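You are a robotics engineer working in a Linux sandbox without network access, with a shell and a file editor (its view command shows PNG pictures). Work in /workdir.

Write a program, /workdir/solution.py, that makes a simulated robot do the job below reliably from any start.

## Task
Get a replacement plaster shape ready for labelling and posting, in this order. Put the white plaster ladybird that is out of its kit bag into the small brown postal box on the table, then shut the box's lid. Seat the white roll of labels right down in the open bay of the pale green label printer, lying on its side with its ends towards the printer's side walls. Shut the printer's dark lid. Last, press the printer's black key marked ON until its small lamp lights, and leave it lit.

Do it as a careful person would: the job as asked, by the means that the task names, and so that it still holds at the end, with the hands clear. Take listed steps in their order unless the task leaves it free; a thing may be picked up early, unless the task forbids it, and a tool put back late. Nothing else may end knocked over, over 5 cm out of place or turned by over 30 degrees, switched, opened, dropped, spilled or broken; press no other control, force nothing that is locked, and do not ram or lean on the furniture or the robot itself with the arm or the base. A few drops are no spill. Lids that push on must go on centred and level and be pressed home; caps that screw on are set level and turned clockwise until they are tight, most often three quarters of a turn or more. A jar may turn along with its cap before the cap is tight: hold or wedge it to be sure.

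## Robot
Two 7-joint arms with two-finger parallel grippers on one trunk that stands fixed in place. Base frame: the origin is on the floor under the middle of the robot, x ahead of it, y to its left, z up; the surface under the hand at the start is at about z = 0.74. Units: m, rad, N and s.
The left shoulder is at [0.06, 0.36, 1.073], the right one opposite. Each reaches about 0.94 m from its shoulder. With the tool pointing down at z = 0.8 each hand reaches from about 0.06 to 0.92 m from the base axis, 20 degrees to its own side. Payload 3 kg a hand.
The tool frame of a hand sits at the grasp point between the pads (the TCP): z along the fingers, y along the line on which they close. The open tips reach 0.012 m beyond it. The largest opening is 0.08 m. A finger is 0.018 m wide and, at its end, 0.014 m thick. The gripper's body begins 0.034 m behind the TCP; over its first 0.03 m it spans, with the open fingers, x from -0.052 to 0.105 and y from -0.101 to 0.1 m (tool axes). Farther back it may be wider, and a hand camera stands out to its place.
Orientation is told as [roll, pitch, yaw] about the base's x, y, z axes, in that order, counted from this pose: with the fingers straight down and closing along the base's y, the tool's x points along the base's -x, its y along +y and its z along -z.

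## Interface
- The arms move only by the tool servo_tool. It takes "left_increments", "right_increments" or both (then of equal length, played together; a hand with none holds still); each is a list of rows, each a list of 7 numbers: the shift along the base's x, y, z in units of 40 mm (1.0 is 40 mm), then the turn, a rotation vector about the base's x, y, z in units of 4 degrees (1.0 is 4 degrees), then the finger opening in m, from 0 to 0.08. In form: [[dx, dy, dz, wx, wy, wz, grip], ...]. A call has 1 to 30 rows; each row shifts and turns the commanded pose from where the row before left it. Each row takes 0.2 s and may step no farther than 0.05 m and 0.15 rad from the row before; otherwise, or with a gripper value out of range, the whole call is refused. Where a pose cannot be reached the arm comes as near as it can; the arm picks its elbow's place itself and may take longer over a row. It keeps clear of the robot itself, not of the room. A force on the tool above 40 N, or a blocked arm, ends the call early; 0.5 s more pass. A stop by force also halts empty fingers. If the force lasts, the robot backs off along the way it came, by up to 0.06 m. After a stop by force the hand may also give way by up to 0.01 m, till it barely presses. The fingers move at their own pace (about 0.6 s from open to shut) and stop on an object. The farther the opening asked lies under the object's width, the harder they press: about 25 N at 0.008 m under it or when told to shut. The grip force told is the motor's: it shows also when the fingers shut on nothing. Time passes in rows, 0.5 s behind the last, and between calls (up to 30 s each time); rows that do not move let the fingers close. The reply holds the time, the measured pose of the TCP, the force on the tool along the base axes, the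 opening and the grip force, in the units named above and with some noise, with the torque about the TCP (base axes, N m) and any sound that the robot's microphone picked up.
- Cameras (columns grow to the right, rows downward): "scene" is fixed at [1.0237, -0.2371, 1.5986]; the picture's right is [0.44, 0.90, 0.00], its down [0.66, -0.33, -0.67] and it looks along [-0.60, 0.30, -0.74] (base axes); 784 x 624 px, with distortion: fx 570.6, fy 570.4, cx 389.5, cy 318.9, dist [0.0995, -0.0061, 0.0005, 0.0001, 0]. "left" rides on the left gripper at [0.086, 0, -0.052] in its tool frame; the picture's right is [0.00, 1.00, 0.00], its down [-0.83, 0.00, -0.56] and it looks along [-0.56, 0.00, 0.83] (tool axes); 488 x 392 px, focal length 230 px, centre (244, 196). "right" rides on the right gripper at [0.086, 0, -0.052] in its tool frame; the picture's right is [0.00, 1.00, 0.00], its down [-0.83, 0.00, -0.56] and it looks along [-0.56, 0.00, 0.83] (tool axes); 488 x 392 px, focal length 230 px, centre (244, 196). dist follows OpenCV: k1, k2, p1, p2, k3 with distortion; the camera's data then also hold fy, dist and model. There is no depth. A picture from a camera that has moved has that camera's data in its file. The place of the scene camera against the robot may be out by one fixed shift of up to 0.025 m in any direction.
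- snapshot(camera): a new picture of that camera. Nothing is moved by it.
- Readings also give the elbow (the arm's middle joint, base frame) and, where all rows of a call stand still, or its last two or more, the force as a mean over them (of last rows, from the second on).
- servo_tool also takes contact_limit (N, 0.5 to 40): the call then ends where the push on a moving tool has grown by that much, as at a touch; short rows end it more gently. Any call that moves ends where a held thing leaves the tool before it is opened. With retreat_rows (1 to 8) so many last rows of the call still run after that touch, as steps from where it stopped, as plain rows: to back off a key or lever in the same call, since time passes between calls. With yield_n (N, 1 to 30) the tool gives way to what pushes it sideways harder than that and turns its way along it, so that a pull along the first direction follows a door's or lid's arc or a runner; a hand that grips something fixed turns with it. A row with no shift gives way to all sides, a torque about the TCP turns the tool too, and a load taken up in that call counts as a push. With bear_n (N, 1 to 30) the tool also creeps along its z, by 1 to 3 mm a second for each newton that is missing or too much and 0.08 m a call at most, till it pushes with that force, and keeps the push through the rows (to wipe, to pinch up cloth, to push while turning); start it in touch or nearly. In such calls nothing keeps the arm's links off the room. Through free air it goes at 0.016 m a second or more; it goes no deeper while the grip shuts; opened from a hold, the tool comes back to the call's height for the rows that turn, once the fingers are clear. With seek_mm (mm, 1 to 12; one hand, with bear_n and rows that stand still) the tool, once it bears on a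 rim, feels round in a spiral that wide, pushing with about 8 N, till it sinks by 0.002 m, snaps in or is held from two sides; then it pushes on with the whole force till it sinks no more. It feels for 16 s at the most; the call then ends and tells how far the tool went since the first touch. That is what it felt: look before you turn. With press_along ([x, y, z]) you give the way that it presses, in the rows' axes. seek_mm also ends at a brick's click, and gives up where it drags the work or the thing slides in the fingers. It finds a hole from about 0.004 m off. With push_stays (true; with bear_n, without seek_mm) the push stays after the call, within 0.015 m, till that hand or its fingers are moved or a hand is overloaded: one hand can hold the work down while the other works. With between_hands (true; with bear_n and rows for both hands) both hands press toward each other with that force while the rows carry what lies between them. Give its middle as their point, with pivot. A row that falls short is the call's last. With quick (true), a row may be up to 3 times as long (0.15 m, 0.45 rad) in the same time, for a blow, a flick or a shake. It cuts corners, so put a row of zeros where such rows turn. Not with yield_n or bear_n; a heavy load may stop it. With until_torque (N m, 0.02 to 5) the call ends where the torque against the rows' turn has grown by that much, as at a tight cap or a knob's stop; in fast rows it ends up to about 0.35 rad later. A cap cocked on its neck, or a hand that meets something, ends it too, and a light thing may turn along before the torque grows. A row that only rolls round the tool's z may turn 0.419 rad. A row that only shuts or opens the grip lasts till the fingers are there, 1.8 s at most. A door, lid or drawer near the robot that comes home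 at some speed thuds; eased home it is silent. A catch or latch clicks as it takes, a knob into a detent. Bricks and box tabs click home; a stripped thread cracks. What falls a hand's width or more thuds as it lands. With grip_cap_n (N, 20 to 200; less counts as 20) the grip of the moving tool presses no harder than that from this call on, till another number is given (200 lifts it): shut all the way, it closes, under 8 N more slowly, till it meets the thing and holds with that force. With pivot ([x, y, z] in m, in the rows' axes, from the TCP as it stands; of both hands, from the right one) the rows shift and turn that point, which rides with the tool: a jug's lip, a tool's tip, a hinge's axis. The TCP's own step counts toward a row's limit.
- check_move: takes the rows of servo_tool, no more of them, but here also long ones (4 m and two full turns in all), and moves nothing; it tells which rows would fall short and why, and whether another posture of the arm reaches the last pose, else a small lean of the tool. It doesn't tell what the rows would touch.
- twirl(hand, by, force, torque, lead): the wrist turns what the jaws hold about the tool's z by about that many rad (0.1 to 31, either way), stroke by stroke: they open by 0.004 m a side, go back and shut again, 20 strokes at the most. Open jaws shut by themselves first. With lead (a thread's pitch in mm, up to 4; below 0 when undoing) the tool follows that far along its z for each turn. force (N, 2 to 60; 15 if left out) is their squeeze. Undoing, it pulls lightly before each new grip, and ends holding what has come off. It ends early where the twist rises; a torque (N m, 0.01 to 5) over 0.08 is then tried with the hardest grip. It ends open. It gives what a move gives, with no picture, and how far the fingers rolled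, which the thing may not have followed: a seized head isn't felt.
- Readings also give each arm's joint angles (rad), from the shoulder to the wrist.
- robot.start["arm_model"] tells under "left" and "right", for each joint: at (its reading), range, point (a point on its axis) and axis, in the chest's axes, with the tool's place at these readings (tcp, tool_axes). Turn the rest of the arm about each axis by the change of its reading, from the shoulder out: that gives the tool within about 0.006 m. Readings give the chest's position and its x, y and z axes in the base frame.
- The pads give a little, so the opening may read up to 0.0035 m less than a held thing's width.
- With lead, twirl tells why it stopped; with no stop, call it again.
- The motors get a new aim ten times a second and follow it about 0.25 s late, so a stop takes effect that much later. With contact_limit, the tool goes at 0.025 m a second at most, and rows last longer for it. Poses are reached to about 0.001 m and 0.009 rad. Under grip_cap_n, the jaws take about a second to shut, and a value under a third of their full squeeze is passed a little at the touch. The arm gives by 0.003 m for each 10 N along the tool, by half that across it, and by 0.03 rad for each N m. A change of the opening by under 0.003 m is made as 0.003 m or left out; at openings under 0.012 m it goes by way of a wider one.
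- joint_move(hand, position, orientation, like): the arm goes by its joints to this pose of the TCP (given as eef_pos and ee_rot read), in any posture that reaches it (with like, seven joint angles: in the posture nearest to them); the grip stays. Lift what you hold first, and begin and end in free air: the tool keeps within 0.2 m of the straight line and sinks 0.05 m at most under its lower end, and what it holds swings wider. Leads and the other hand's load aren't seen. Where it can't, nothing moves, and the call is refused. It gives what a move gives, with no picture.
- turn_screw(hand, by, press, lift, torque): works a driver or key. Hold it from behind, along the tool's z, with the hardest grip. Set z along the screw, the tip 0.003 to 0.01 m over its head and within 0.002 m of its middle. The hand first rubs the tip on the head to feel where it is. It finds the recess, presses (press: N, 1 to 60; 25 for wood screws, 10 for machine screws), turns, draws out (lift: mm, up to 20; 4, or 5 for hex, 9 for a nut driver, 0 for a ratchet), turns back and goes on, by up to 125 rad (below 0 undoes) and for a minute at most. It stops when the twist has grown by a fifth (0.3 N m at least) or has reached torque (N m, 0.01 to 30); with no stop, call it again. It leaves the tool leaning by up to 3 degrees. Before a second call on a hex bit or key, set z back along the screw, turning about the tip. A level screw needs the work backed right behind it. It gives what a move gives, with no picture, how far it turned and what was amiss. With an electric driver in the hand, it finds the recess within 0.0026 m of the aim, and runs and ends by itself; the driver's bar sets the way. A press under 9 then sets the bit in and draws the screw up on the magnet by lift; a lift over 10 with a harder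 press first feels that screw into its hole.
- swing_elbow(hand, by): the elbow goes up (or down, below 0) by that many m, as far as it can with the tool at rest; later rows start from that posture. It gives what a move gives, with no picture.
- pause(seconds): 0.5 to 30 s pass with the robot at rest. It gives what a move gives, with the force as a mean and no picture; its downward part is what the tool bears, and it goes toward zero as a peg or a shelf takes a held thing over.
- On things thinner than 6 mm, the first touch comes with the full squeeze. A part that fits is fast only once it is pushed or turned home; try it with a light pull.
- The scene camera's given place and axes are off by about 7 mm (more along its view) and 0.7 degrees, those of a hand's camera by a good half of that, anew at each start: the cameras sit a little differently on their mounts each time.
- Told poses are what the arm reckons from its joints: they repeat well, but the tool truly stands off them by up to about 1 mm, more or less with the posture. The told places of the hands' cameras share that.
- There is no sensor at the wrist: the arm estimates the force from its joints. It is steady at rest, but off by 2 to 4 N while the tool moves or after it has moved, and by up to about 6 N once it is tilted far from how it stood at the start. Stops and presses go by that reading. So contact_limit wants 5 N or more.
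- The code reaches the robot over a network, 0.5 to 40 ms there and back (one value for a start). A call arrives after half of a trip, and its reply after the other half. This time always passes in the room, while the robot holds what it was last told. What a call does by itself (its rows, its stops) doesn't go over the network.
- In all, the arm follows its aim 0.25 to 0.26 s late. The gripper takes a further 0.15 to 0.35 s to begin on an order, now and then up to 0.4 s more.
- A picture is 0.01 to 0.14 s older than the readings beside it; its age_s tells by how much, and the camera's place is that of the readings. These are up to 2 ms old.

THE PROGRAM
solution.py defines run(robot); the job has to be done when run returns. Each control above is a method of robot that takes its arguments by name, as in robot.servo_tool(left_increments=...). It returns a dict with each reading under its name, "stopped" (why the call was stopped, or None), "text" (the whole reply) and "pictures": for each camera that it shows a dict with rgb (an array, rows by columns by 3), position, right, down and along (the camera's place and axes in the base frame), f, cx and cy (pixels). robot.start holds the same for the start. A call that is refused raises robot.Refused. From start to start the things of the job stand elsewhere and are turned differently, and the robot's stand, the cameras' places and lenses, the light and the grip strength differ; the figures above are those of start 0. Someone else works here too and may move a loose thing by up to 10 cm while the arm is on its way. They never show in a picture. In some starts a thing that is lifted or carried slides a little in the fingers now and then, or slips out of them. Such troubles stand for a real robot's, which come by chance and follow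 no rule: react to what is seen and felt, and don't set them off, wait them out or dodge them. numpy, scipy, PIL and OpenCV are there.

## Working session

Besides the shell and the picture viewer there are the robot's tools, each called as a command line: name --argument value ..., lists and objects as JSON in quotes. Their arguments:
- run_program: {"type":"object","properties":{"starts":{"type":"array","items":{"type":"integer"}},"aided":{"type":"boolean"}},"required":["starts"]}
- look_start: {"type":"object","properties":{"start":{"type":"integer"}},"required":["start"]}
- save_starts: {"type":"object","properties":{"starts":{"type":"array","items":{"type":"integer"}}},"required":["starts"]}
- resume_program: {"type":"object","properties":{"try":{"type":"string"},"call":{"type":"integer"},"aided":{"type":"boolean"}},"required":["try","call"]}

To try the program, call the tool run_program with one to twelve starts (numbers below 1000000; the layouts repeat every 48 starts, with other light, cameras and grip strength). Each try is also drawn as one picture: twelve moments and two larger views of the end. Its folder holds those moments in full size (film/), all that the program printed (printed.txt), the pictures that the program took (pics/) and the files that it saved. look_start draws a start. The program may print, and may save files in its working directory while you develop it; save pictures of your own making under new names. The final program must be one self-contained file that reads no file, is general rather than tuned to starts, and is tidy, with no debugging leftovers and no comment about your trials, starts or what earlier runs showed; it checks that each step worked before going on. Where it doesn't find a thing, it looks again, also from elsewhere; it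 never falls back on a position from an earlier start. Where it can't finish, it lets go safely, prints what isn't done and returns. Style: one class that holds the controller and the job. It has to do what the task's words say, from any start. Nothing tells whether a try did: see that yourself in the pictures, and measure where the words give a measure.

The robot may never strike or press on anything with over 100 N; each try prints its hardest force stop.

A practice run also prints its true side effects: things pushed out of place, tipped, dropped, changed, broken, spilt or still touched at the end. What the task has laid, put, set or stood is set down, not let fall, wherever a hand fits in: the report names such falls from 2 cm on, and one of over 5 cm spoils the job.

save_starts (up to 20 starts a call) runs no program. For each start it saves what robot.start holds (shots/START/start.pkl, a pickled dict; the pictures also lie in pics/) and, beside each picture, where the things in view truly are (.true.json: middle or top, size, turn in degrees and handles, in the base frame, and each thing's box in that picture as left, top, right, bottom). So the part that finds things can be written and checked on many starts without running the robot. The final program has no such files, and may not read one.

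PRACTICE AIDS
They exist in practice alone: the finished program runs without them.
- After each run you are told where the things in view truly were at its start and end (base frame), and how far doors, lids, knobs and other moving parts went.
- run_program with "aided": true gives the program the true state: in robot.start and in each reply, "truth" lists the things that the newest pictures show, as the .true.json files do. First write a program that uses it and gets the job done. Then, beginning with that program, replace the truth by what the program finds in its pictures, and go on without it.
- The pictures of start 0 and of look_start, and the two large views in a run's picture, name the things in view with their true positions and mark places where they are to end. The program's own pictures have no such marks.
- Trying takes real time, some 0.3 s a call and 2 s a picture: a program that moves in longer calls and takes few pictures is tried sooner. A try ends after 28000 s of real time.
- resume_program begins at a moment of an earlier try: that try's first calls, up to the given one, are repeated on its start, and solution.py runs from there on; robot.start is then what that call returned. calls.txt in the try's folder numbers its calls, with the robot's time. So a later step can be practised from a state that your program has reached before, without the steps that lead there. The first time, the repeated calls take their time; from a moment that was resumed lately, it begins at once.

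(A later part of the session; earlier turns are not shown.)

View /workdir/v/m.png

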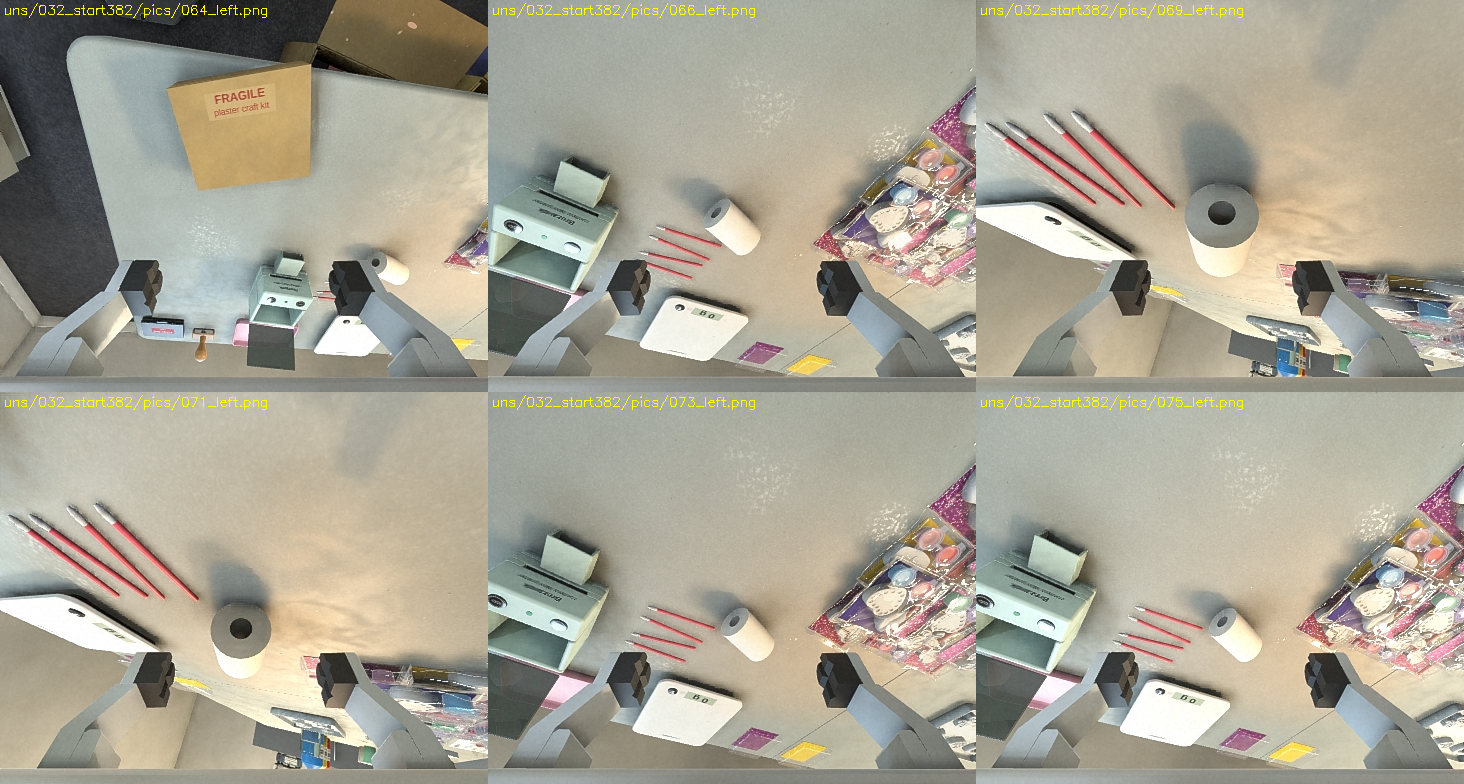

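```bash
cd /workdir && sed -n 280,562p part_job.py
```

```text
                    options += self.options(HANDS, position, axes, cost + 80 * slide + 700 * max(0, offset - 0.021),
                                            opening=0.068 + 0.024 * abs(skew), size=(0.042, 0.07))
        return options

    def plan_grasp(self, kind, options):
        place, points = self.places[kind], self.obstacles(without=kind)
        own, over_rim = hull_at(kind, place), stands(place) and self.holder_of(place)

        def extra_cost(option):
            if clearance(option.hand, option.pose, PALM, own) < 0.002:
                return np.inf
            solids = PALM if over_rim else PALM + fingers(option.opening)
            return self.strain(option.hand, self.way_in(option.pose, HOVER), solids, points)

        return cheapest(options, extra_cost)

    def plan_into_box(self):
        """Where the fingers let the ladybird go, just above the floor."""
        place, hand, nod = self.places["box"], self.held.hand, np.arcsin(tool_axes(self.held.pose)[2, 0])
        points = self.obstacles(without="ladybird")
        points = points[points[:, 2] > TABLE + BOX_FLOOR + 0.002]
        options = []
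        for yaw, tilt, y in itertools.product(np.arange(0, 360, 15) * DEG, np.array([0, 6, -6, 11, -11]) * DEG,
                                              (-0.008, -0.022, 0.006)):
            axes = nodded(place[2] + yaw, tilt)
            position = on_table(place, [0, y, BOX_FLOOR + 0.003]) - TIP * axes[:, 2]
            options += self.options([hand], position, axes, 20 * abs(y + 0.008) + abs(tilt - nod) / (8 * DEG))
        return cheapest(options, lambda o: self.strain(
            hand, [raised(o.pose, h) for h in np.arange(0, 0.16, 0.02)], PALM + fingers(0.052), points, 0.012))

    def plan_into_bay(self, hand):
        """Where the fingertips rest on the side walls with the roll hanging in the bay."""
        place = self.places["printer"]
        points = self.obstacles(without="roll")
        options = []
        for side, tilt, cant in itertools.product((90, -90), np.array([4, 8, 12, 16, 20, 25, 30, 35]) * DEG,
                                                  degrees(0, 3, 6, 9, 12, 15)):
            axes = nodded(place[2] + side * DEG, -np.sign(side) * tilt, cant)
            lowest = (surface(fingers(ROLL_LENGTH), 1.0) @ axes[2]).min()
            position = on_table(place, [0, -0.003, 0]) - ROLL_DEPTH * axes[:, 2]
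            position[2] = TABLE + RIM - lowest
            options += self.options([hand], position, axes, abs(cant) / (2 * DEG))
        return cheapest(options, lambda o: self.strain(
            o.hand, [raised(o.pose, h) for h in np.arange(0, 0.13, 0.015)], PALM, points, 0.012))

    def lid_sweep(self, kind, axes, side):
        """Tool positions that push the lid shut from behind with closed fingers, or None if the hand is in the way."""
        lid, place = LIDS[kind], self.places[kind]
        own = turn(place[2]).T @ axes
        tips = surface(fingers(0), 0.002) @ own.T
        positions = []
        for angle in np.linspace(self.lids[kind] + 0.011 / lid.push_radius, 0, 20):
            frame = lid_axes(angle)
            local, pointing = tips @ frame, frame.T @ own[:, 2]
            position = np.array([side, -lid.push_radius, 0]) - TIP * pointing
            if pointing[2] > 0:
                overlap = (lid.length - lid.push_radius) * unit(pointing[1:])[0]
                position[1] = overlap - lid.length - local[:, 1].max()
            position[2] = lid.face - local[local[:, 1] + position[1] > -lid.length - 0.001, 2].min()
            position = frame @ position + lid.hinge
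            if gap_to((surface(lid_solids(kind, angle), 0.008) - position) @ own, PALM).min() < 0.006:
                return None
            positions.append(on_table(place, position))
        return positions

    def plan_lid(self, kind):
        lid, place = LIDS[kind], self.places[kind]
        points = np.vstack([self.obstacles(without=kind), surface(self.solids(kind, with_lid=False), 0.009)])
        everything = self.obstacles()
        edge = on_table(place, lid_axes(self.lids[kind]) @ [0, -lid.push_radius, 0] + lid.hinge)
        outer = turn(place[2]) @ lid_axes(self.lids[kind])[:, 2]
        leans = [np.zeros(3)] + [size * DEG * turn(way * DEG)[:, 0] for size in (10, 20, 28, 35, 42, 48)
                                 for way in range(0, 360, 30)]
        options = []
        for yaw, lean, side in itertools.product(np.arange(0, 360, 30) * DEG, leans, lid.push_sides):
            axes = rotation(lean) @ nodded(place[2] + yaw, 0)
            if axes[:, 2] @ outer < np.sin(68 * DEG):
                cost = abs(np.sin(2 * yaw)) + 0.3 * abs(np.cos(yaw)) + 30 * abs(side)
                options.append(SimpleNamespace(axes=axes, side=side, extra=cost,
                                               cost=cost + np.linalg.norm(lean) / (10 * DEG)))

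        def extra_cost(option):
            if not self.options(HANDS, edge + turn(place[2])[:, 0] * option.side, option.axes, 0):
                return np.inf
            positions = self.lid_sweep(kind, option.axes, option.side)
            if positions is None:
                return np.inf

            def path_cost(way):
                way.poses = [np.array([*position, *way.pose[3:]]) for position in positions]
                way_in = self.way_in(way.pose, 0.04)
                return (self.strain(way.hand, way.poses + [raised(way.poses[-1], 0.06)], PALM, points)
                        + self.strain(way.hand, way_in, PALM + fingers(0), everything, 0.006)
                        + self.strain(way.hand, way.poses[:-3], fingers(0), points, 0.006))

            option.way = cheapest(self.options(HANDS, positions[0], option.axes, option.extra), path_cost)
            return np.inf if option.way is None else option.way.total - option.cost

        best = cheapest(options, extra_cost)
        return best and best.way

    def plan_key(self):
        """A pose in which one corner of the closed fingertips rests on the ON key."""
        place = self.places["printer"]
        points = self.obstacles()
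        corners = surface(fingers(0)[:2], 1.0)
        options = []
        for yaw, nod, cant in itertools.product(np.arange(0, 360, 15) * DEG, degrees(9, 18, 27, 36), degrees(7)):
            axes = nodded(place[2] + yaw, nod, cant)
            corner = corners[np.argmin(corners @ axes[2])]
            position = on_table(place, ON_KEY) - axes @ (corner * [0.8, 0.85, 1])
            if gap_to((on_table(place, [GO_KEY]) - position) @ axes, fingers(0))[0] > 0.025:
                options += self.options(HANDS, position, axes, 0.5 * abs(wrap(yaw - 90 * DEG)))
        return cheapest(options, lambda o: self.strain(
            o.hand, [raised(o.pose, h) for h in np.arange(0, 0.1, 0.02)], PALM, points))

    def plan_roll_draw(self, grasp):
        """For a lying roll held near an end: where to draw it, endwise, so that its middle comes to that place."""
        old = self.places["roll"]
        along = turn(old[2])[:, 0]
        shift = along * ((grasp.pose[:3] - origin_of(old)) @ along)
        if stands(old) or np.linalg.norm(shift) < 0.018:
            return None
        goal = SimpleNamespace(pose=shifted(grasp.pose, shift), place=old + [*shift[:2], 0])
        cost = self.strain(grasp.hand, self.way_in(goal.pose, HOVER), PALM + fingers(grasp.opening) + [grasp.solid],
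                           self.obstacles(without="roll"))
        return goal if cost < np.inf else None

    def plan_roll_stand(self, grasp, next_grasp):
        """Where on the bare table to lay the roll so that next_grasp() finds an easy one.

        A roll that stood is set on the edge of its foot, leant so far that it settles on its side.
        """
        old, printer = self.places["roll"], self.places["printer"]
        points = self.obstacles(without="roll")
        axes, offset, yaw = tool_axes(grasp.pose), grasp.pose[:3] - origin_of(old), old[2]
        if stands(old):
            yaw = grasp.pose[3] + np.pi * (axes[2, 0] > np.sin(20 * DEG))
            ahead, across, _ = turn(yaw).T
            lean = rotation(TOPPLE * across)
            axes, offset = lean @ axes, lean @ (offset - old[3] * UP - ROLL_RADIUS * ahead) - ROLL_LENGTH / 2 * ahead
        options = []
        for spot in self.free_spots:
            if np.linalg.norm(points[:, :2] - spot, axis=1).min() < 0.07:
                continue
            for swing in np.arange(-180, 180, 20) * DEG:
                if stands(old) and turn(swing) @ axes[:, 2] @ unit(origin_of(spot) - SHOULDER[grasp.hand]) > 0.7:
                    continue
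                cost = 4 * np.linalg.norm(spot - old[:2]) + 4 * np.linalg.norm(spot - printer[:2]) + 0.2 * abs(swing)
                options += self.options([grasp.hand], origin_of(spot) + turn(swing) @ offset, turn(swing) @ axes,
                                        cost, place=np.array([*spot, yaw + swing]))

        def extra_cost(option):
            cost = self.strain(grasp.hand, self.way_in(option.pose, HOVER), PALM + fingers(grasp.opening), points)
            return cost if cost == np.inf else cost + max(0, self.cost_at("roll", option.place, next_grasp) - 1.5)

        return cheapest(options, extra_cost)

    def cost_at(self, kind, place, plan):
        """What plan() would cost if a thing lay at another place."""
        old, self.places[kind] = self.places[kind], place
        option = plan()
        self.places[kind] = old
        return np.inf if option is None else option.total

    def presses_on(self, kind):
        """Poses with an edge of the closed fingertips on the middle of the thing's top; on the roll it lies across."""
        place, corners = self.places[kind], surface(fingers(0)[:2], 1.0)
        top = np.array([*place[:2], hull_at(kind, place)[:, 2].max()])
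        if kind == "roll":
            yaws, cants = np.r_[-60:61:6, 120:241:6] * DEG, [0]
        else:
            yaws, cants = np.arange(0, 360, 12) * DEG, degrees(0, 8, 18, 28)
        options = []
        for yaw, nod, cant in itertools.product(yaws, degrees(6, 14, 21, 27, 33, 39, 45, 50), cants):
            axes = nodded(place[2] + yaw, nod, cant)
            spread = corners @ axes.T
            lowest = spread[spread[:, 2] < spread[:, 2].min() + 1e-4].mean(0)
            options += self.options(HANDS, top - lowest, axes, 3 * abs(cant) + (kind == "roll") * abs(np.sin(yaw)))
        return options

    def plan_drag(self, kind, next_grasp):
        """A stroke that slides a thing over bare table to where next_grasp() finds one; the roll goes endwise."""
        old, points, tool = self.places[kind], self.obstacles(without=kind), PALM + fingers(0)
        hull, low = hull_at(kind, old), points[points[:, 2] < TABLE + 0.05]
        presses = list(itertools.islice(
            (press for press in sorted(self.presses_on(kind), key=lambda press: press.cost)
             if self.strain(press.hand, self.way_in(press.pose, HOVER), tool, points) < np.inf), 25))
        slides = []
        for way, length in itertools.product(range(0, 360, 180 if kind == "roll" else 24), (0.02, 0.04, 0.07)):
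            shift = length * turn(old[2] + way * DEG)[:, 0]
            place = np.array([*(old[:2] + shift[:2]), *old[2:]])
            if self.is_bare(place) and all(gap_to_line(low, point + 0.2 * shift, point + shift).min() > 0.008
                                           for point in hull[::3]):
                slides.append(SimpleNamespace(shift=shift, place=place, cost=30 * length))

        def extra_cost(slide):
            def stroke_cost(press):
                poses = [shifted(press.pose, share * slide.shift) for share in (0.25, 0.5, 0.75, 1)]
                return self.strain(press.hand, poses + self.way_in(poses[-1], HOVER) + [press.pose], tool, points)

            slide.press = cheapest(presses, stroke_cost)
            return np.inf if slide.press is None else slide.press.total + self.cost_at(kind, slide.place, next_grasp)

        return cheapest(slides, extra_cost)

    # ------------------------------------------------------------- seeing
    def look(self, hand):
        """A new picture from a hand's camera, with the camera's place corrected by where it shows the pads."""
        return self.develop(hand, self.robot.snapshot(camera=hand)["pictures"][hand])

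    def develop(self, hand, shot):
        lens = np.array([shot["f"], shot["cx"] - 0.5, shot["cy"] - 0.5])
        if self.width(hand) > OPEN - 0.001 and len(self.pad_views[hand]) < 5:
            self.pad_views[hand].append(shot["rgb"])
            self.mounts[hand] = mount_of(np.mean(self.pad_views[hand], 0), lens)
        shift, swing = self.mounts[hand].reshape(2, 3)
        axes = np.column_stack([shot["right"], shot["down"], shot["along"]]) @ rotation(-swing)
        pose = self.pose(hand)
        parts = PALM[:1] + fingers(self.width(hand)) + ([self.held.solid] if self.held else [])
        return picture_of(shot["rgb"], lens, shot["position"] - axes @ shift, axes,
                          placed(parts, tool_axes(pose), pose[:3]))

    def holder_of(self, place):
        """The box or the printer, if the place lies in its hollow."""
        for kind, room in HOLLOWS.items():
            if kind in self.places:
                offset = (origin_of(place) - origin_of(self.places[kind])) @ turn(self.places[kind][2])
                if (np.abs(offset[:2]) < room.size).all():
                    return kind
        return None

    def solids_besides(self, kind):
        return [part for other in BODIES if other in self.places and other != kind for part in self.solids(other)]

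    def sightings(self, kind, picture, near):
        """Fit a thing to the picture at the likely places, about a place or on the whole table."""
        solids = self.solids_besides(kind)
        tiles = TILES if near is None else [near[:2]]
        matches = np.vstack([likely_places(picture, kind, tile, solids) for tile in tiles])
        guesses = list(matches[np.argsort(-matches[:, 0])][:GUESSES[kind], 1:])
        if kind == "box":
            guesses += [guess + [0, 0, np.pi] for guess in guesses]
        for guess in guesses + ([] if near is None else [near[:3]]):
            holder = kind in HULLS and self.holder_of(guess)
            floor = HOLLOWS[holder].floor if holder else 0.0
            sighting = sighting_of(picture, kind, guess, self.lids.get(kind), floor, solids)
            if kind in HULLS and solids:
                core = on_table(sighting.place, 0.8 * HULLS[kind] + (floor + 0.003) * UP)
                sighting.score *= gap_to(core, solids).min() > 0
            yield sighting

    def find(self, kind, picture, near=None):
        """The best sighting of a thing in the picture, or None; one that agrees with the place near counts more."""
        sightings = list(self.sightings(kind, picture, near))
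        if kind == "roll":
            sightings += self.sightings("standing roll", picture, near)
        for sighting in sightings:
            if near is not None and place_change(kind, near, sighting.place) < 0.012:
                sighting.score *= 1.25
        return max((s for s in sightings if s.score > SEEN), key=lambda s: s.score, default=None)

    def gauge_lid(self, kind, picture):
        """If the picture clearly shows the lid open at another angle than was thought, note that."""
        place, solids = self.places[kind], self.solids_besides(kind)
        angles = np.arange(14 * DEG, LIDS[kind].open + 5 * DEG, 2 * DEG)
        scores = [lid_support(picture, kind, place, angle, solids) for angle in angles]
        best, needed = np.argmax(scores), lid_support(picture, kind, place, self.lids[kind], solids) + 0.25
        if scores[best] > max(SEEN + 0.1, needed) and abs(angles[best] - self.lids[kind]) > 7 * DEG:
            self.lids[kind] = angles[best]

    def survey(self, shift=0.0):
        """Photograph the table from above with each hand's camera."""
        self.overview = []
        for hand in sorted(HANDS, key=lambda hand: hand == self.active):
            self.use(hand, OPEN)
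            side = np.sign(SHOULDER[hand][1])
            for x, nod in ((0.52, 18 * DEG), (0.72, 7 * DEG)):
                position = np.array([x, side * (0.13 + shift), 1.08])
                self.travel(hand, tool_pose(position, nodded(-0.2 * side, nod)))
                self.overview.append(self.look(hand))

    def search(self, kind, anew=True):
```

```bash
cd /workdir && cat part_geo.py
```

```text
"""Pack the plaster ladybird, load the label printer and switch it on.

The place of a thing on the table is [x, y, yaw]; if the roll stands on its end,
the height of its foot is a fourth value.  The pose of a tool is
[x, y, z, yaw, lean_x, lean_y]: fingers down, turned by yaw, then leant by a
level rotation vector.  A solid is a cuboid: (centre, half sizes, axes).
"""
import functools
import itertools
from types import SimpleNamespace

import cv2
import numpy as np
from scipy.spatial.transform import Rotation

TABLE = 0.74
UP = np.array([0.0, 0.0, 1.0])
DEG = np.pi / 180

# ---------------------------------------------------------------- the robot
HANDS = ("left", "right")
SHOULDER = {"left": np.array([0.06, 0.36, 1.073]), "right": np.array([0.06, -0.36, 1.073])}
REST = {"left": np.array([0.40, 0.47, 1.12, 0.3, 0, 0]), "right": np.array([0.40, -0.47, 1.12, -0.3, 0, 0])}
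WRIST_TURN = {"left": (-3.40, 1.85), "right": (-1.85, 3.40)}
WRIST_REACH = 0.714
UPPER_ARM, FOREARM, ARM_RADIUS = 0.3266, 0.3928, 0.06
BULGE = {"left": 0.075, "right": -0.075}    # how far the forearm stands out sideways at the wrist
FINGERS_DOWN = np.diag([-1.0, 1.0, -1.0])
OPEN, TIP, PAD = 0.08, 0.012, 0.009
CAMERA_PLACE = np.array([0.086, 0.0, -0.052])
CAMERA_AXES = np.array([[0, 1, 0], [-0.827, 0, -0.562], [-0.562, 0, 0.827]]).T
FREE, LOADED, NEAR, CREEP = 0.04, 0.02, 0.008, 0.001    # metres a row
HOVER = 0.05
CLUTTER_HEIGHT = 0.03

# --------------------------------------------------------------- the things
# Box and printer: the origin lies under the middle of the hollow, y points to the hinge.
BOX_FLOOR = 0.004
RIM, BAY_FLOOR = 0.070, 0.012
ON_KEY, GO_KEY, LAMP = np.array([[-0.03, -0.055, 0.072], [0.03, -0.055, 0.072], [0, -0.055, 0.0705]])
KEY_RADIUS = 0.009
ROLL_LENGTH, ROLL_RADIUS, CORE_RADIUS = 0.064, 0.0235, 0.008
ROLL_DEPTH = TIP + ROLL_RADIUS - 0.007    # from the TCP to the roll's axis, held by the edge of its ends
TOPPLE = 60 * DEG    # a lean well past the balance of the standing roll
LADYBIRD_RADIUS = 0.0183
VIEW_POINTS = {"box": [0, 0.01, 0.045], "printer": [0, -0.03, RIM], "roll": [0, 0, 0.047], "ladybird": [0, 0, 0.013]}
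VIEW_HEIGHTS = {"box": 0.27, "printer": 0.22, "roll": 0.2, "ladybird": 0.2}
# Of each hollow: how far off its middle a thing lies inside, its floor, the height from which the hand goes in,
# between which heights over the planned one the hand must land, and the opening with which it lets go.
HOLLOWS = {
    "box": SimpleNamespace(size=(0.07, 0.06), floor=BOX_FLOOR, hover=0.065, landing=(-0.0055, 0.015), opening=0.05),
    "printer": SimpleNamespace(size=(0.035, 0.025), floor=BAY_FLOOR, hover=0.06, landing=(-0.0035, 0.004),
                               opening=0.074),
}
LIDS = {
    "box": SimpleNamespace(hinge=np.array([0, 0.0675, 0.047]), length=0.137, face=0.001, open=130 * DEG,
                           push_radius=0.118, push_sides=(0.0, -0.025, 0.025)),
    "printer": SimpleNamespace(hinge=np.array([0, 0.039, 0.072]), length=0.072, face=0.003, open=110 * DEG,
                               push_radius=0.056, push_sides=(-0.037, 0.037)),
}


# ----------------------------------------------------------------- geometry
def rotation(vector):
    return cv2.Rodrigues(np.array(vector, float))[0]


def turn(yaw):
    c, s = np.cos(yaw), np.sin(yaw)
    return np.array([[c, -s, 0], [s, c, 0], [0, 0, 1]])


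def wrap(angle, period=2 * np.pi):
    return (angle + period / 2) % period - period / 2


def unit(vectors):
    return vectors / np.maximum(np.linalg.norm(vectors, axis=-1, keepdims=True), 1e-9)


def ramp(value, bad, good):
    return np.clip(np.nan_to_num((value - bad) / (good - bad)), 0, 1)


def degrees(*angles):
    """The angles, given in degrees, and their negatives."""
    return np.unique([*angles, *(-a for a in angles)]) * DEG


def origin_of(place):
    return np.array([place[0], place[1], TABLE])


def on_table(place, points):
    """Points of a thing's own frame in the base frame."""
    return np.asarray(points) @ turn(place[2]).T + origin_of(place)


def place_change(kind, old, new):
    """About how far the parts of a thing move from one place to another."""
    swing = wrap(new[2] - old[2], np.pi if kind == "roll" else 2 * np.pi) * (kind != "ladybird")
    return np.linalg.norm([*(new[:2] - old[:2]), 0.04 * swing, 0.04 * (stands(old) != stands(new))])


def tool_axes(pose):
    return rotation([pose[4], pose[5], 0]) @ turn(pose[3]) @ FINGERS_DOWN


def tool_pose(position, axes, near_yaw=0.0):
    z = axes[:, 2]
    lean = unit(np.array([z[1], -z[0], 0])) * np.arccos(np.clip(-z[2], -1, 1))
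    level = rotation(-lean) @ axes @ FINGERS_DOWN
    yaw = near_yaw + wrap(np.arctan2(level[1, 0], level[0, 0]) - near_yaw)
    return np.array([*position, yaw, lean[0], lean[1]])


def nodded(yaw, nod, cant=0.0):
    """Tool axes leant about the closing line (nod > 0 lifts the camera), then about the level line across it."""
    return turn(yaw) @ rotation([cant, 0, 0]) @ rotation([0, nod, 0]) @ FINGERS_DOWN


def shifted(pose, shift):
    return pose + np.array([*shift, 0, 0, 0])


def raised(pose, height):
    return shifted(pose, height * UP)


def at_least(pose, height):
    return raised(pose, max(0, height - pose[2]))


def backed(pose, distance):
    return shifted(pose, -distance * tool_axes(pose)[:, 2])


def between(poses, step, turn_step):
    """Poses along the straight lines through the given ones, without the first."""
    out = []
    for a, b in zip(poses, poses[1:]):
        swing = abs(b[3] - a[3]) + np.linalg.norm(b[4:] - a[4:])
        count = max(1, int(np.ceil(max(np.linalg.norm(b[:3] - a[:3]) / step, swing / turn_step))))
        out += [a + (b - a) * k / count for k in range(1, count + 1)]
    return out


def cuboid(x0, x1, y0, y1, z0, z1):
    low, high = np.array([x0, y0, z0]), np.array([x1, y1, z1])
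    return (low + high) / 2, np.abs(high - low) / 2, np.eye(3)


def placed(solids, axes, origin):
    return [(axes @ centre + origin, half, axes @ own) for centre, half, own in solids]


def surface(solids, spacing):
    """Points on the faces of the solids, their corners included."""
    out = []
    for centre, half, axes in solids:
        lines = [np.linspace(-h, h, int(np.ceil(2 * h / spacing)) + 1) for h in half]
        grid = np.stack(np.meshgrid(*lines), -1).reshape(-1, 3)
        out.append(grid[(np.abs(grid) > half - 1e-9).any(1)] @ axes.T + centre)
    return np.vstack(out)


def gap_to(points, solids):
    """The least distance of each point from the solids."""
    gaps = [np.linalg.norm(np.maximum(np.abs((points - centre) @ axes) - half, 0), axis=1)
            for centre, half, axes in solids]
    return np.min(gaps, axis=0)


def gap_to_line(points, a, b):
    along = np.clip((points - a) @ (b - a) / ((b - a) @ (b - a)), 0, 1)
    return np.linalg.norm(points - a - along[:, None] * (b - a), axis=1)


def hidden(points, eye, solids, margin):
    """Which points the solids, grown by margin, hide from the eye."""
    covered = np.zeros(len(points), bool)
    for centre, half, axes in solids:
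        start, way = (eye - centre) @ axes, (points - eye) @ axes
        size = np.maximum(half + margin, 1e-5)
        way = np.where(np.abs(way) < 1e-9, 1e-9, way)
        a, b = (-size - start) / way, (size - start) / way
        enter, leave = np.minimum(a, b).max(1), np.maximum(a, b).min(1)
        covered |= (enter < leave) & (leave > 0) & (enter < 1)
    return covered


def rings(radii, levels, count=24):
    """Level ellipses with the given pairs of half axes."""
    t = np.linspace(0, 2 * np.pi, count, endpoint=False)
    return np.vstack([np.c_[a * np.cos(t), b * np.sin(t), np.full(count, z)] for (a, b), z in zip(radii, levels)])


# ------------------------------------------------------------------- shapes
PALM = [cuboid(-0.022, 0.022, -0.104, 0.104, -0.060, -0.034), cuboid(-0.033, 0.033, -0.107, 0.107, -0.110, -0.060),
        cuboid(-0.053, -0.020, -0.016, 0.016, -0.082, -0.034), cuboid(0.068, 0.108, -0.018, 0.018, -0.080, -0.035),
        cuboid(0.030, 0.075, -0.008, 0.008, -0.098, -0.060), cuboid(-0.040, 0.040, -0.096, 0.096, -0.150, -0.105),
        cuboid(-0.045, 0.045, -0.045, 0.045, -0.280, -0.100)]
PALM_CORNERS = surface(PALM, 1.0)


def fingers(opening):
    parts = [(PAD, 0.0, 0.014, -0.007, TIP), (0.0105, 0.006, 0.021, -0.018, -0.007),
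             (0.0105, 0.0, 0.027, -0.036, -0.018)]
    return [cuboid(-x, x, side * (opening / 2 + y0), side * (opening / 2 + y1), z0, z1)
            for x, y0, y1, z0, z1 in parts for side in (-1, 1)]


def lid_axes(angle):
    """Columns: along the hinge, from the free edge to the hinge, out of the outer face."""
    return rotation([-angle, 0, 0])


def lid_solids(kind, angle):
    lid = LIDS[kind]
    if kind == "box":
        parts = [cuboid(-0.08, 0.08, -lid.length, 0, -0.001, lid.face),
                 cuboid(-0.075, 0.075, -0.131, -0.129, -0.019, 0)]
    else:
        parts = [cuboid(-0.052, 0.052, -lid.length, 0, 0, lid.face),
                 cuboid(-0.02, 0.02, -0.072, -0.064, lid.face, 0.009)]
    return placed(parts, lid_axes(angle), lid.hinge)


BODIES = {
    "box": [cuboid(-0.08, 0.08, -0.0675, 0.0675, 0, BOX_FLOOR),
            cuboid(-0.08, 0.08, -0.0675, -0.065, 0, 0.045), cuboid(-0.08, 0.08, 0.065, 0.0675, 0, 0.045),
            cuboid(-0.08, -0.0775, -0.0675, 0.0675, 0, 0.045), cuboid(0.0775, 0.08, -0.0675, 0.0675, 0, 0.045)],
    "printer": [cuboid(-0.052, 0.052, -0.073, 0.04, 0, BAY_FLOOR), cuboid(-0.052, 0.052, -0.073, -0.033, 0, RIM),
                cuboid(-0.052, -0.044, -0.033, 0.04, 0, RIM), cuboid(0.044, 0.052, -0.033, 0.04, 0, RIM),
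                cuboid(-0.052, 0.052, 0.033, 0.04, 0, RIM), cuboid(-0.022, 0.022, -0.123, -0.073, 0, 0.022)],
}
STANDING_ROLL = rings([(ROLL_RADIUS, ROLL_RADIUS)] * 5, np.linspace(0, ROLL_LENGTH, 5), 32)
HULLS = {
    "standing roll": STANDING_ROLL,
    "roll": STANDING_ROLL[:, [2, 0, 1]] + [-ROLL_LENGTH / 2, 0, ROLL_RADIUS],
    "ladybird": rings(np.outer([1, 0.98, 0.84, 0.5], [LADYBIRD_RADIUS] * 2), [0, 0.005, 0.010, 0.013]),
}


def stands(place):
    return len(place) > 3


def hull_at(kind, place):
    """Points on the roll or the ladybird at a place."""
    return on_table(place, STANDING_ROLL + place[3] * UP if stands(place) else HULLS[kind])


def solids_of(kind, place, lid=None):
    """Where the parts of the box or the printer are; without the lid if no angle is given for it."""
    parts = BODIES[kind] + ([] if lid is None else lid_solids(kind, lid))
    return placed(parts, turn(place[2]), origin_of(place))


def arm_shape(hand, pose):
    """Wrist centre, elbow (taken as up), the wrist's distance from the shoulder and the last joint's turn."""
    axes = tool_axes(pose)
    z, ahead = axes[:, 2], -axes[:, 0]
    foot = pose[:3] - 0.207 * z
    forearm = unit(foot - SHOULDER[hand])
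    for _ in range(2):
        out = unit(forearm - (forearm @ z) * z)
        wrist = foot - 0.088 * out
        reach = np.linalg.norm(wrist - SHOULDER[hand])
        line = unit(wrist - SHOULDER[hand])
        along = (reach ** 2 + UPPER_ARM ** 2 - FOREARM ** 2) / (2 * reach)
        rise = np.sqrt(max(UPPER_ARM ** 2 - along ** 2, 0))
        elbow = SHOULDER[hand] + along * line + rise * unit(UP - line[2] * line)
        forearm = unit(wrist - elbow)
    plain = pose[3] - np.arctan2(line[1], line[0])
    twist = plain + wrap(np.arctan2(-np.cross(out, ahead) @ z, out @ ahead) - plain)
    return wrist, elbow, reach, twist


def remoteness(poses):
    """From 0 where the table below is well within reach of a hand to 1 near the end of both hands' reach."""
    distances = [np.linalg.norm(poses[..., :2] - SHOULDER[hand][:2], axis=-1) for hand in HANDS]
    return ramp(np.min(distances, 0), 0.75, 0.85)


def clearance(hand, pose, solids, points):
    """The least gap between the points and the arm with these solids on its tool."""
    if not len(points):
        return np.inf
    axes = tool_axes(pose)
    wrist, elbow, _, _ = arm_shape(hand, pose)
    foot = pose[:3] - 0.207 * axes[:, 2]
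    bulge = wrist + BULGE[hand] * unit(np.cross(axes[:, 2], foot - wrist))
    links = ((foot, wrist), (wrist, elbow), (bulge, elbow))
    gap = min(gap_to_line(points, a, b).min() for a, b in links) - ARM_RADIUS
    near = points[np.linalg.norm(points - pose[:3], axis=1) < 0.24]
    return min(gap, gap_to((near - pose[:3]) @ axes, solids).min()) if len(near) else gap


def with_turns(hand, position, axes):
    """The poses with these axes that the last joint can take: none, one or two."""
    bearing = position - SHOULDER[hand]
    pose = tool_pose(position, axes, np.arctan2(bearing[1], bearing[0]))
    twist = arm_shape(hand, pose)[3]
    low, high = WRIST_TURN[hand]
    return [pose + [0, 0, 0, k, 0, 0] for k in (0, -2 * np.pi, 2 * np.pi) if low < twist + k < high]


def cheapest(options, extra_cost):
    """The option whose cost plus extra_cost (costly to work out, inf if ruled out) is least, or None."""
    best = None
    for option in sorted(options, key=lambda o: o.cost):
        if best is not None and option.cost >= best.total:
            break
        option.total = option.cost + extra_cost(option)
        if option.total < (np.inf if best is None else best.total):
            best = option
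    return best
```

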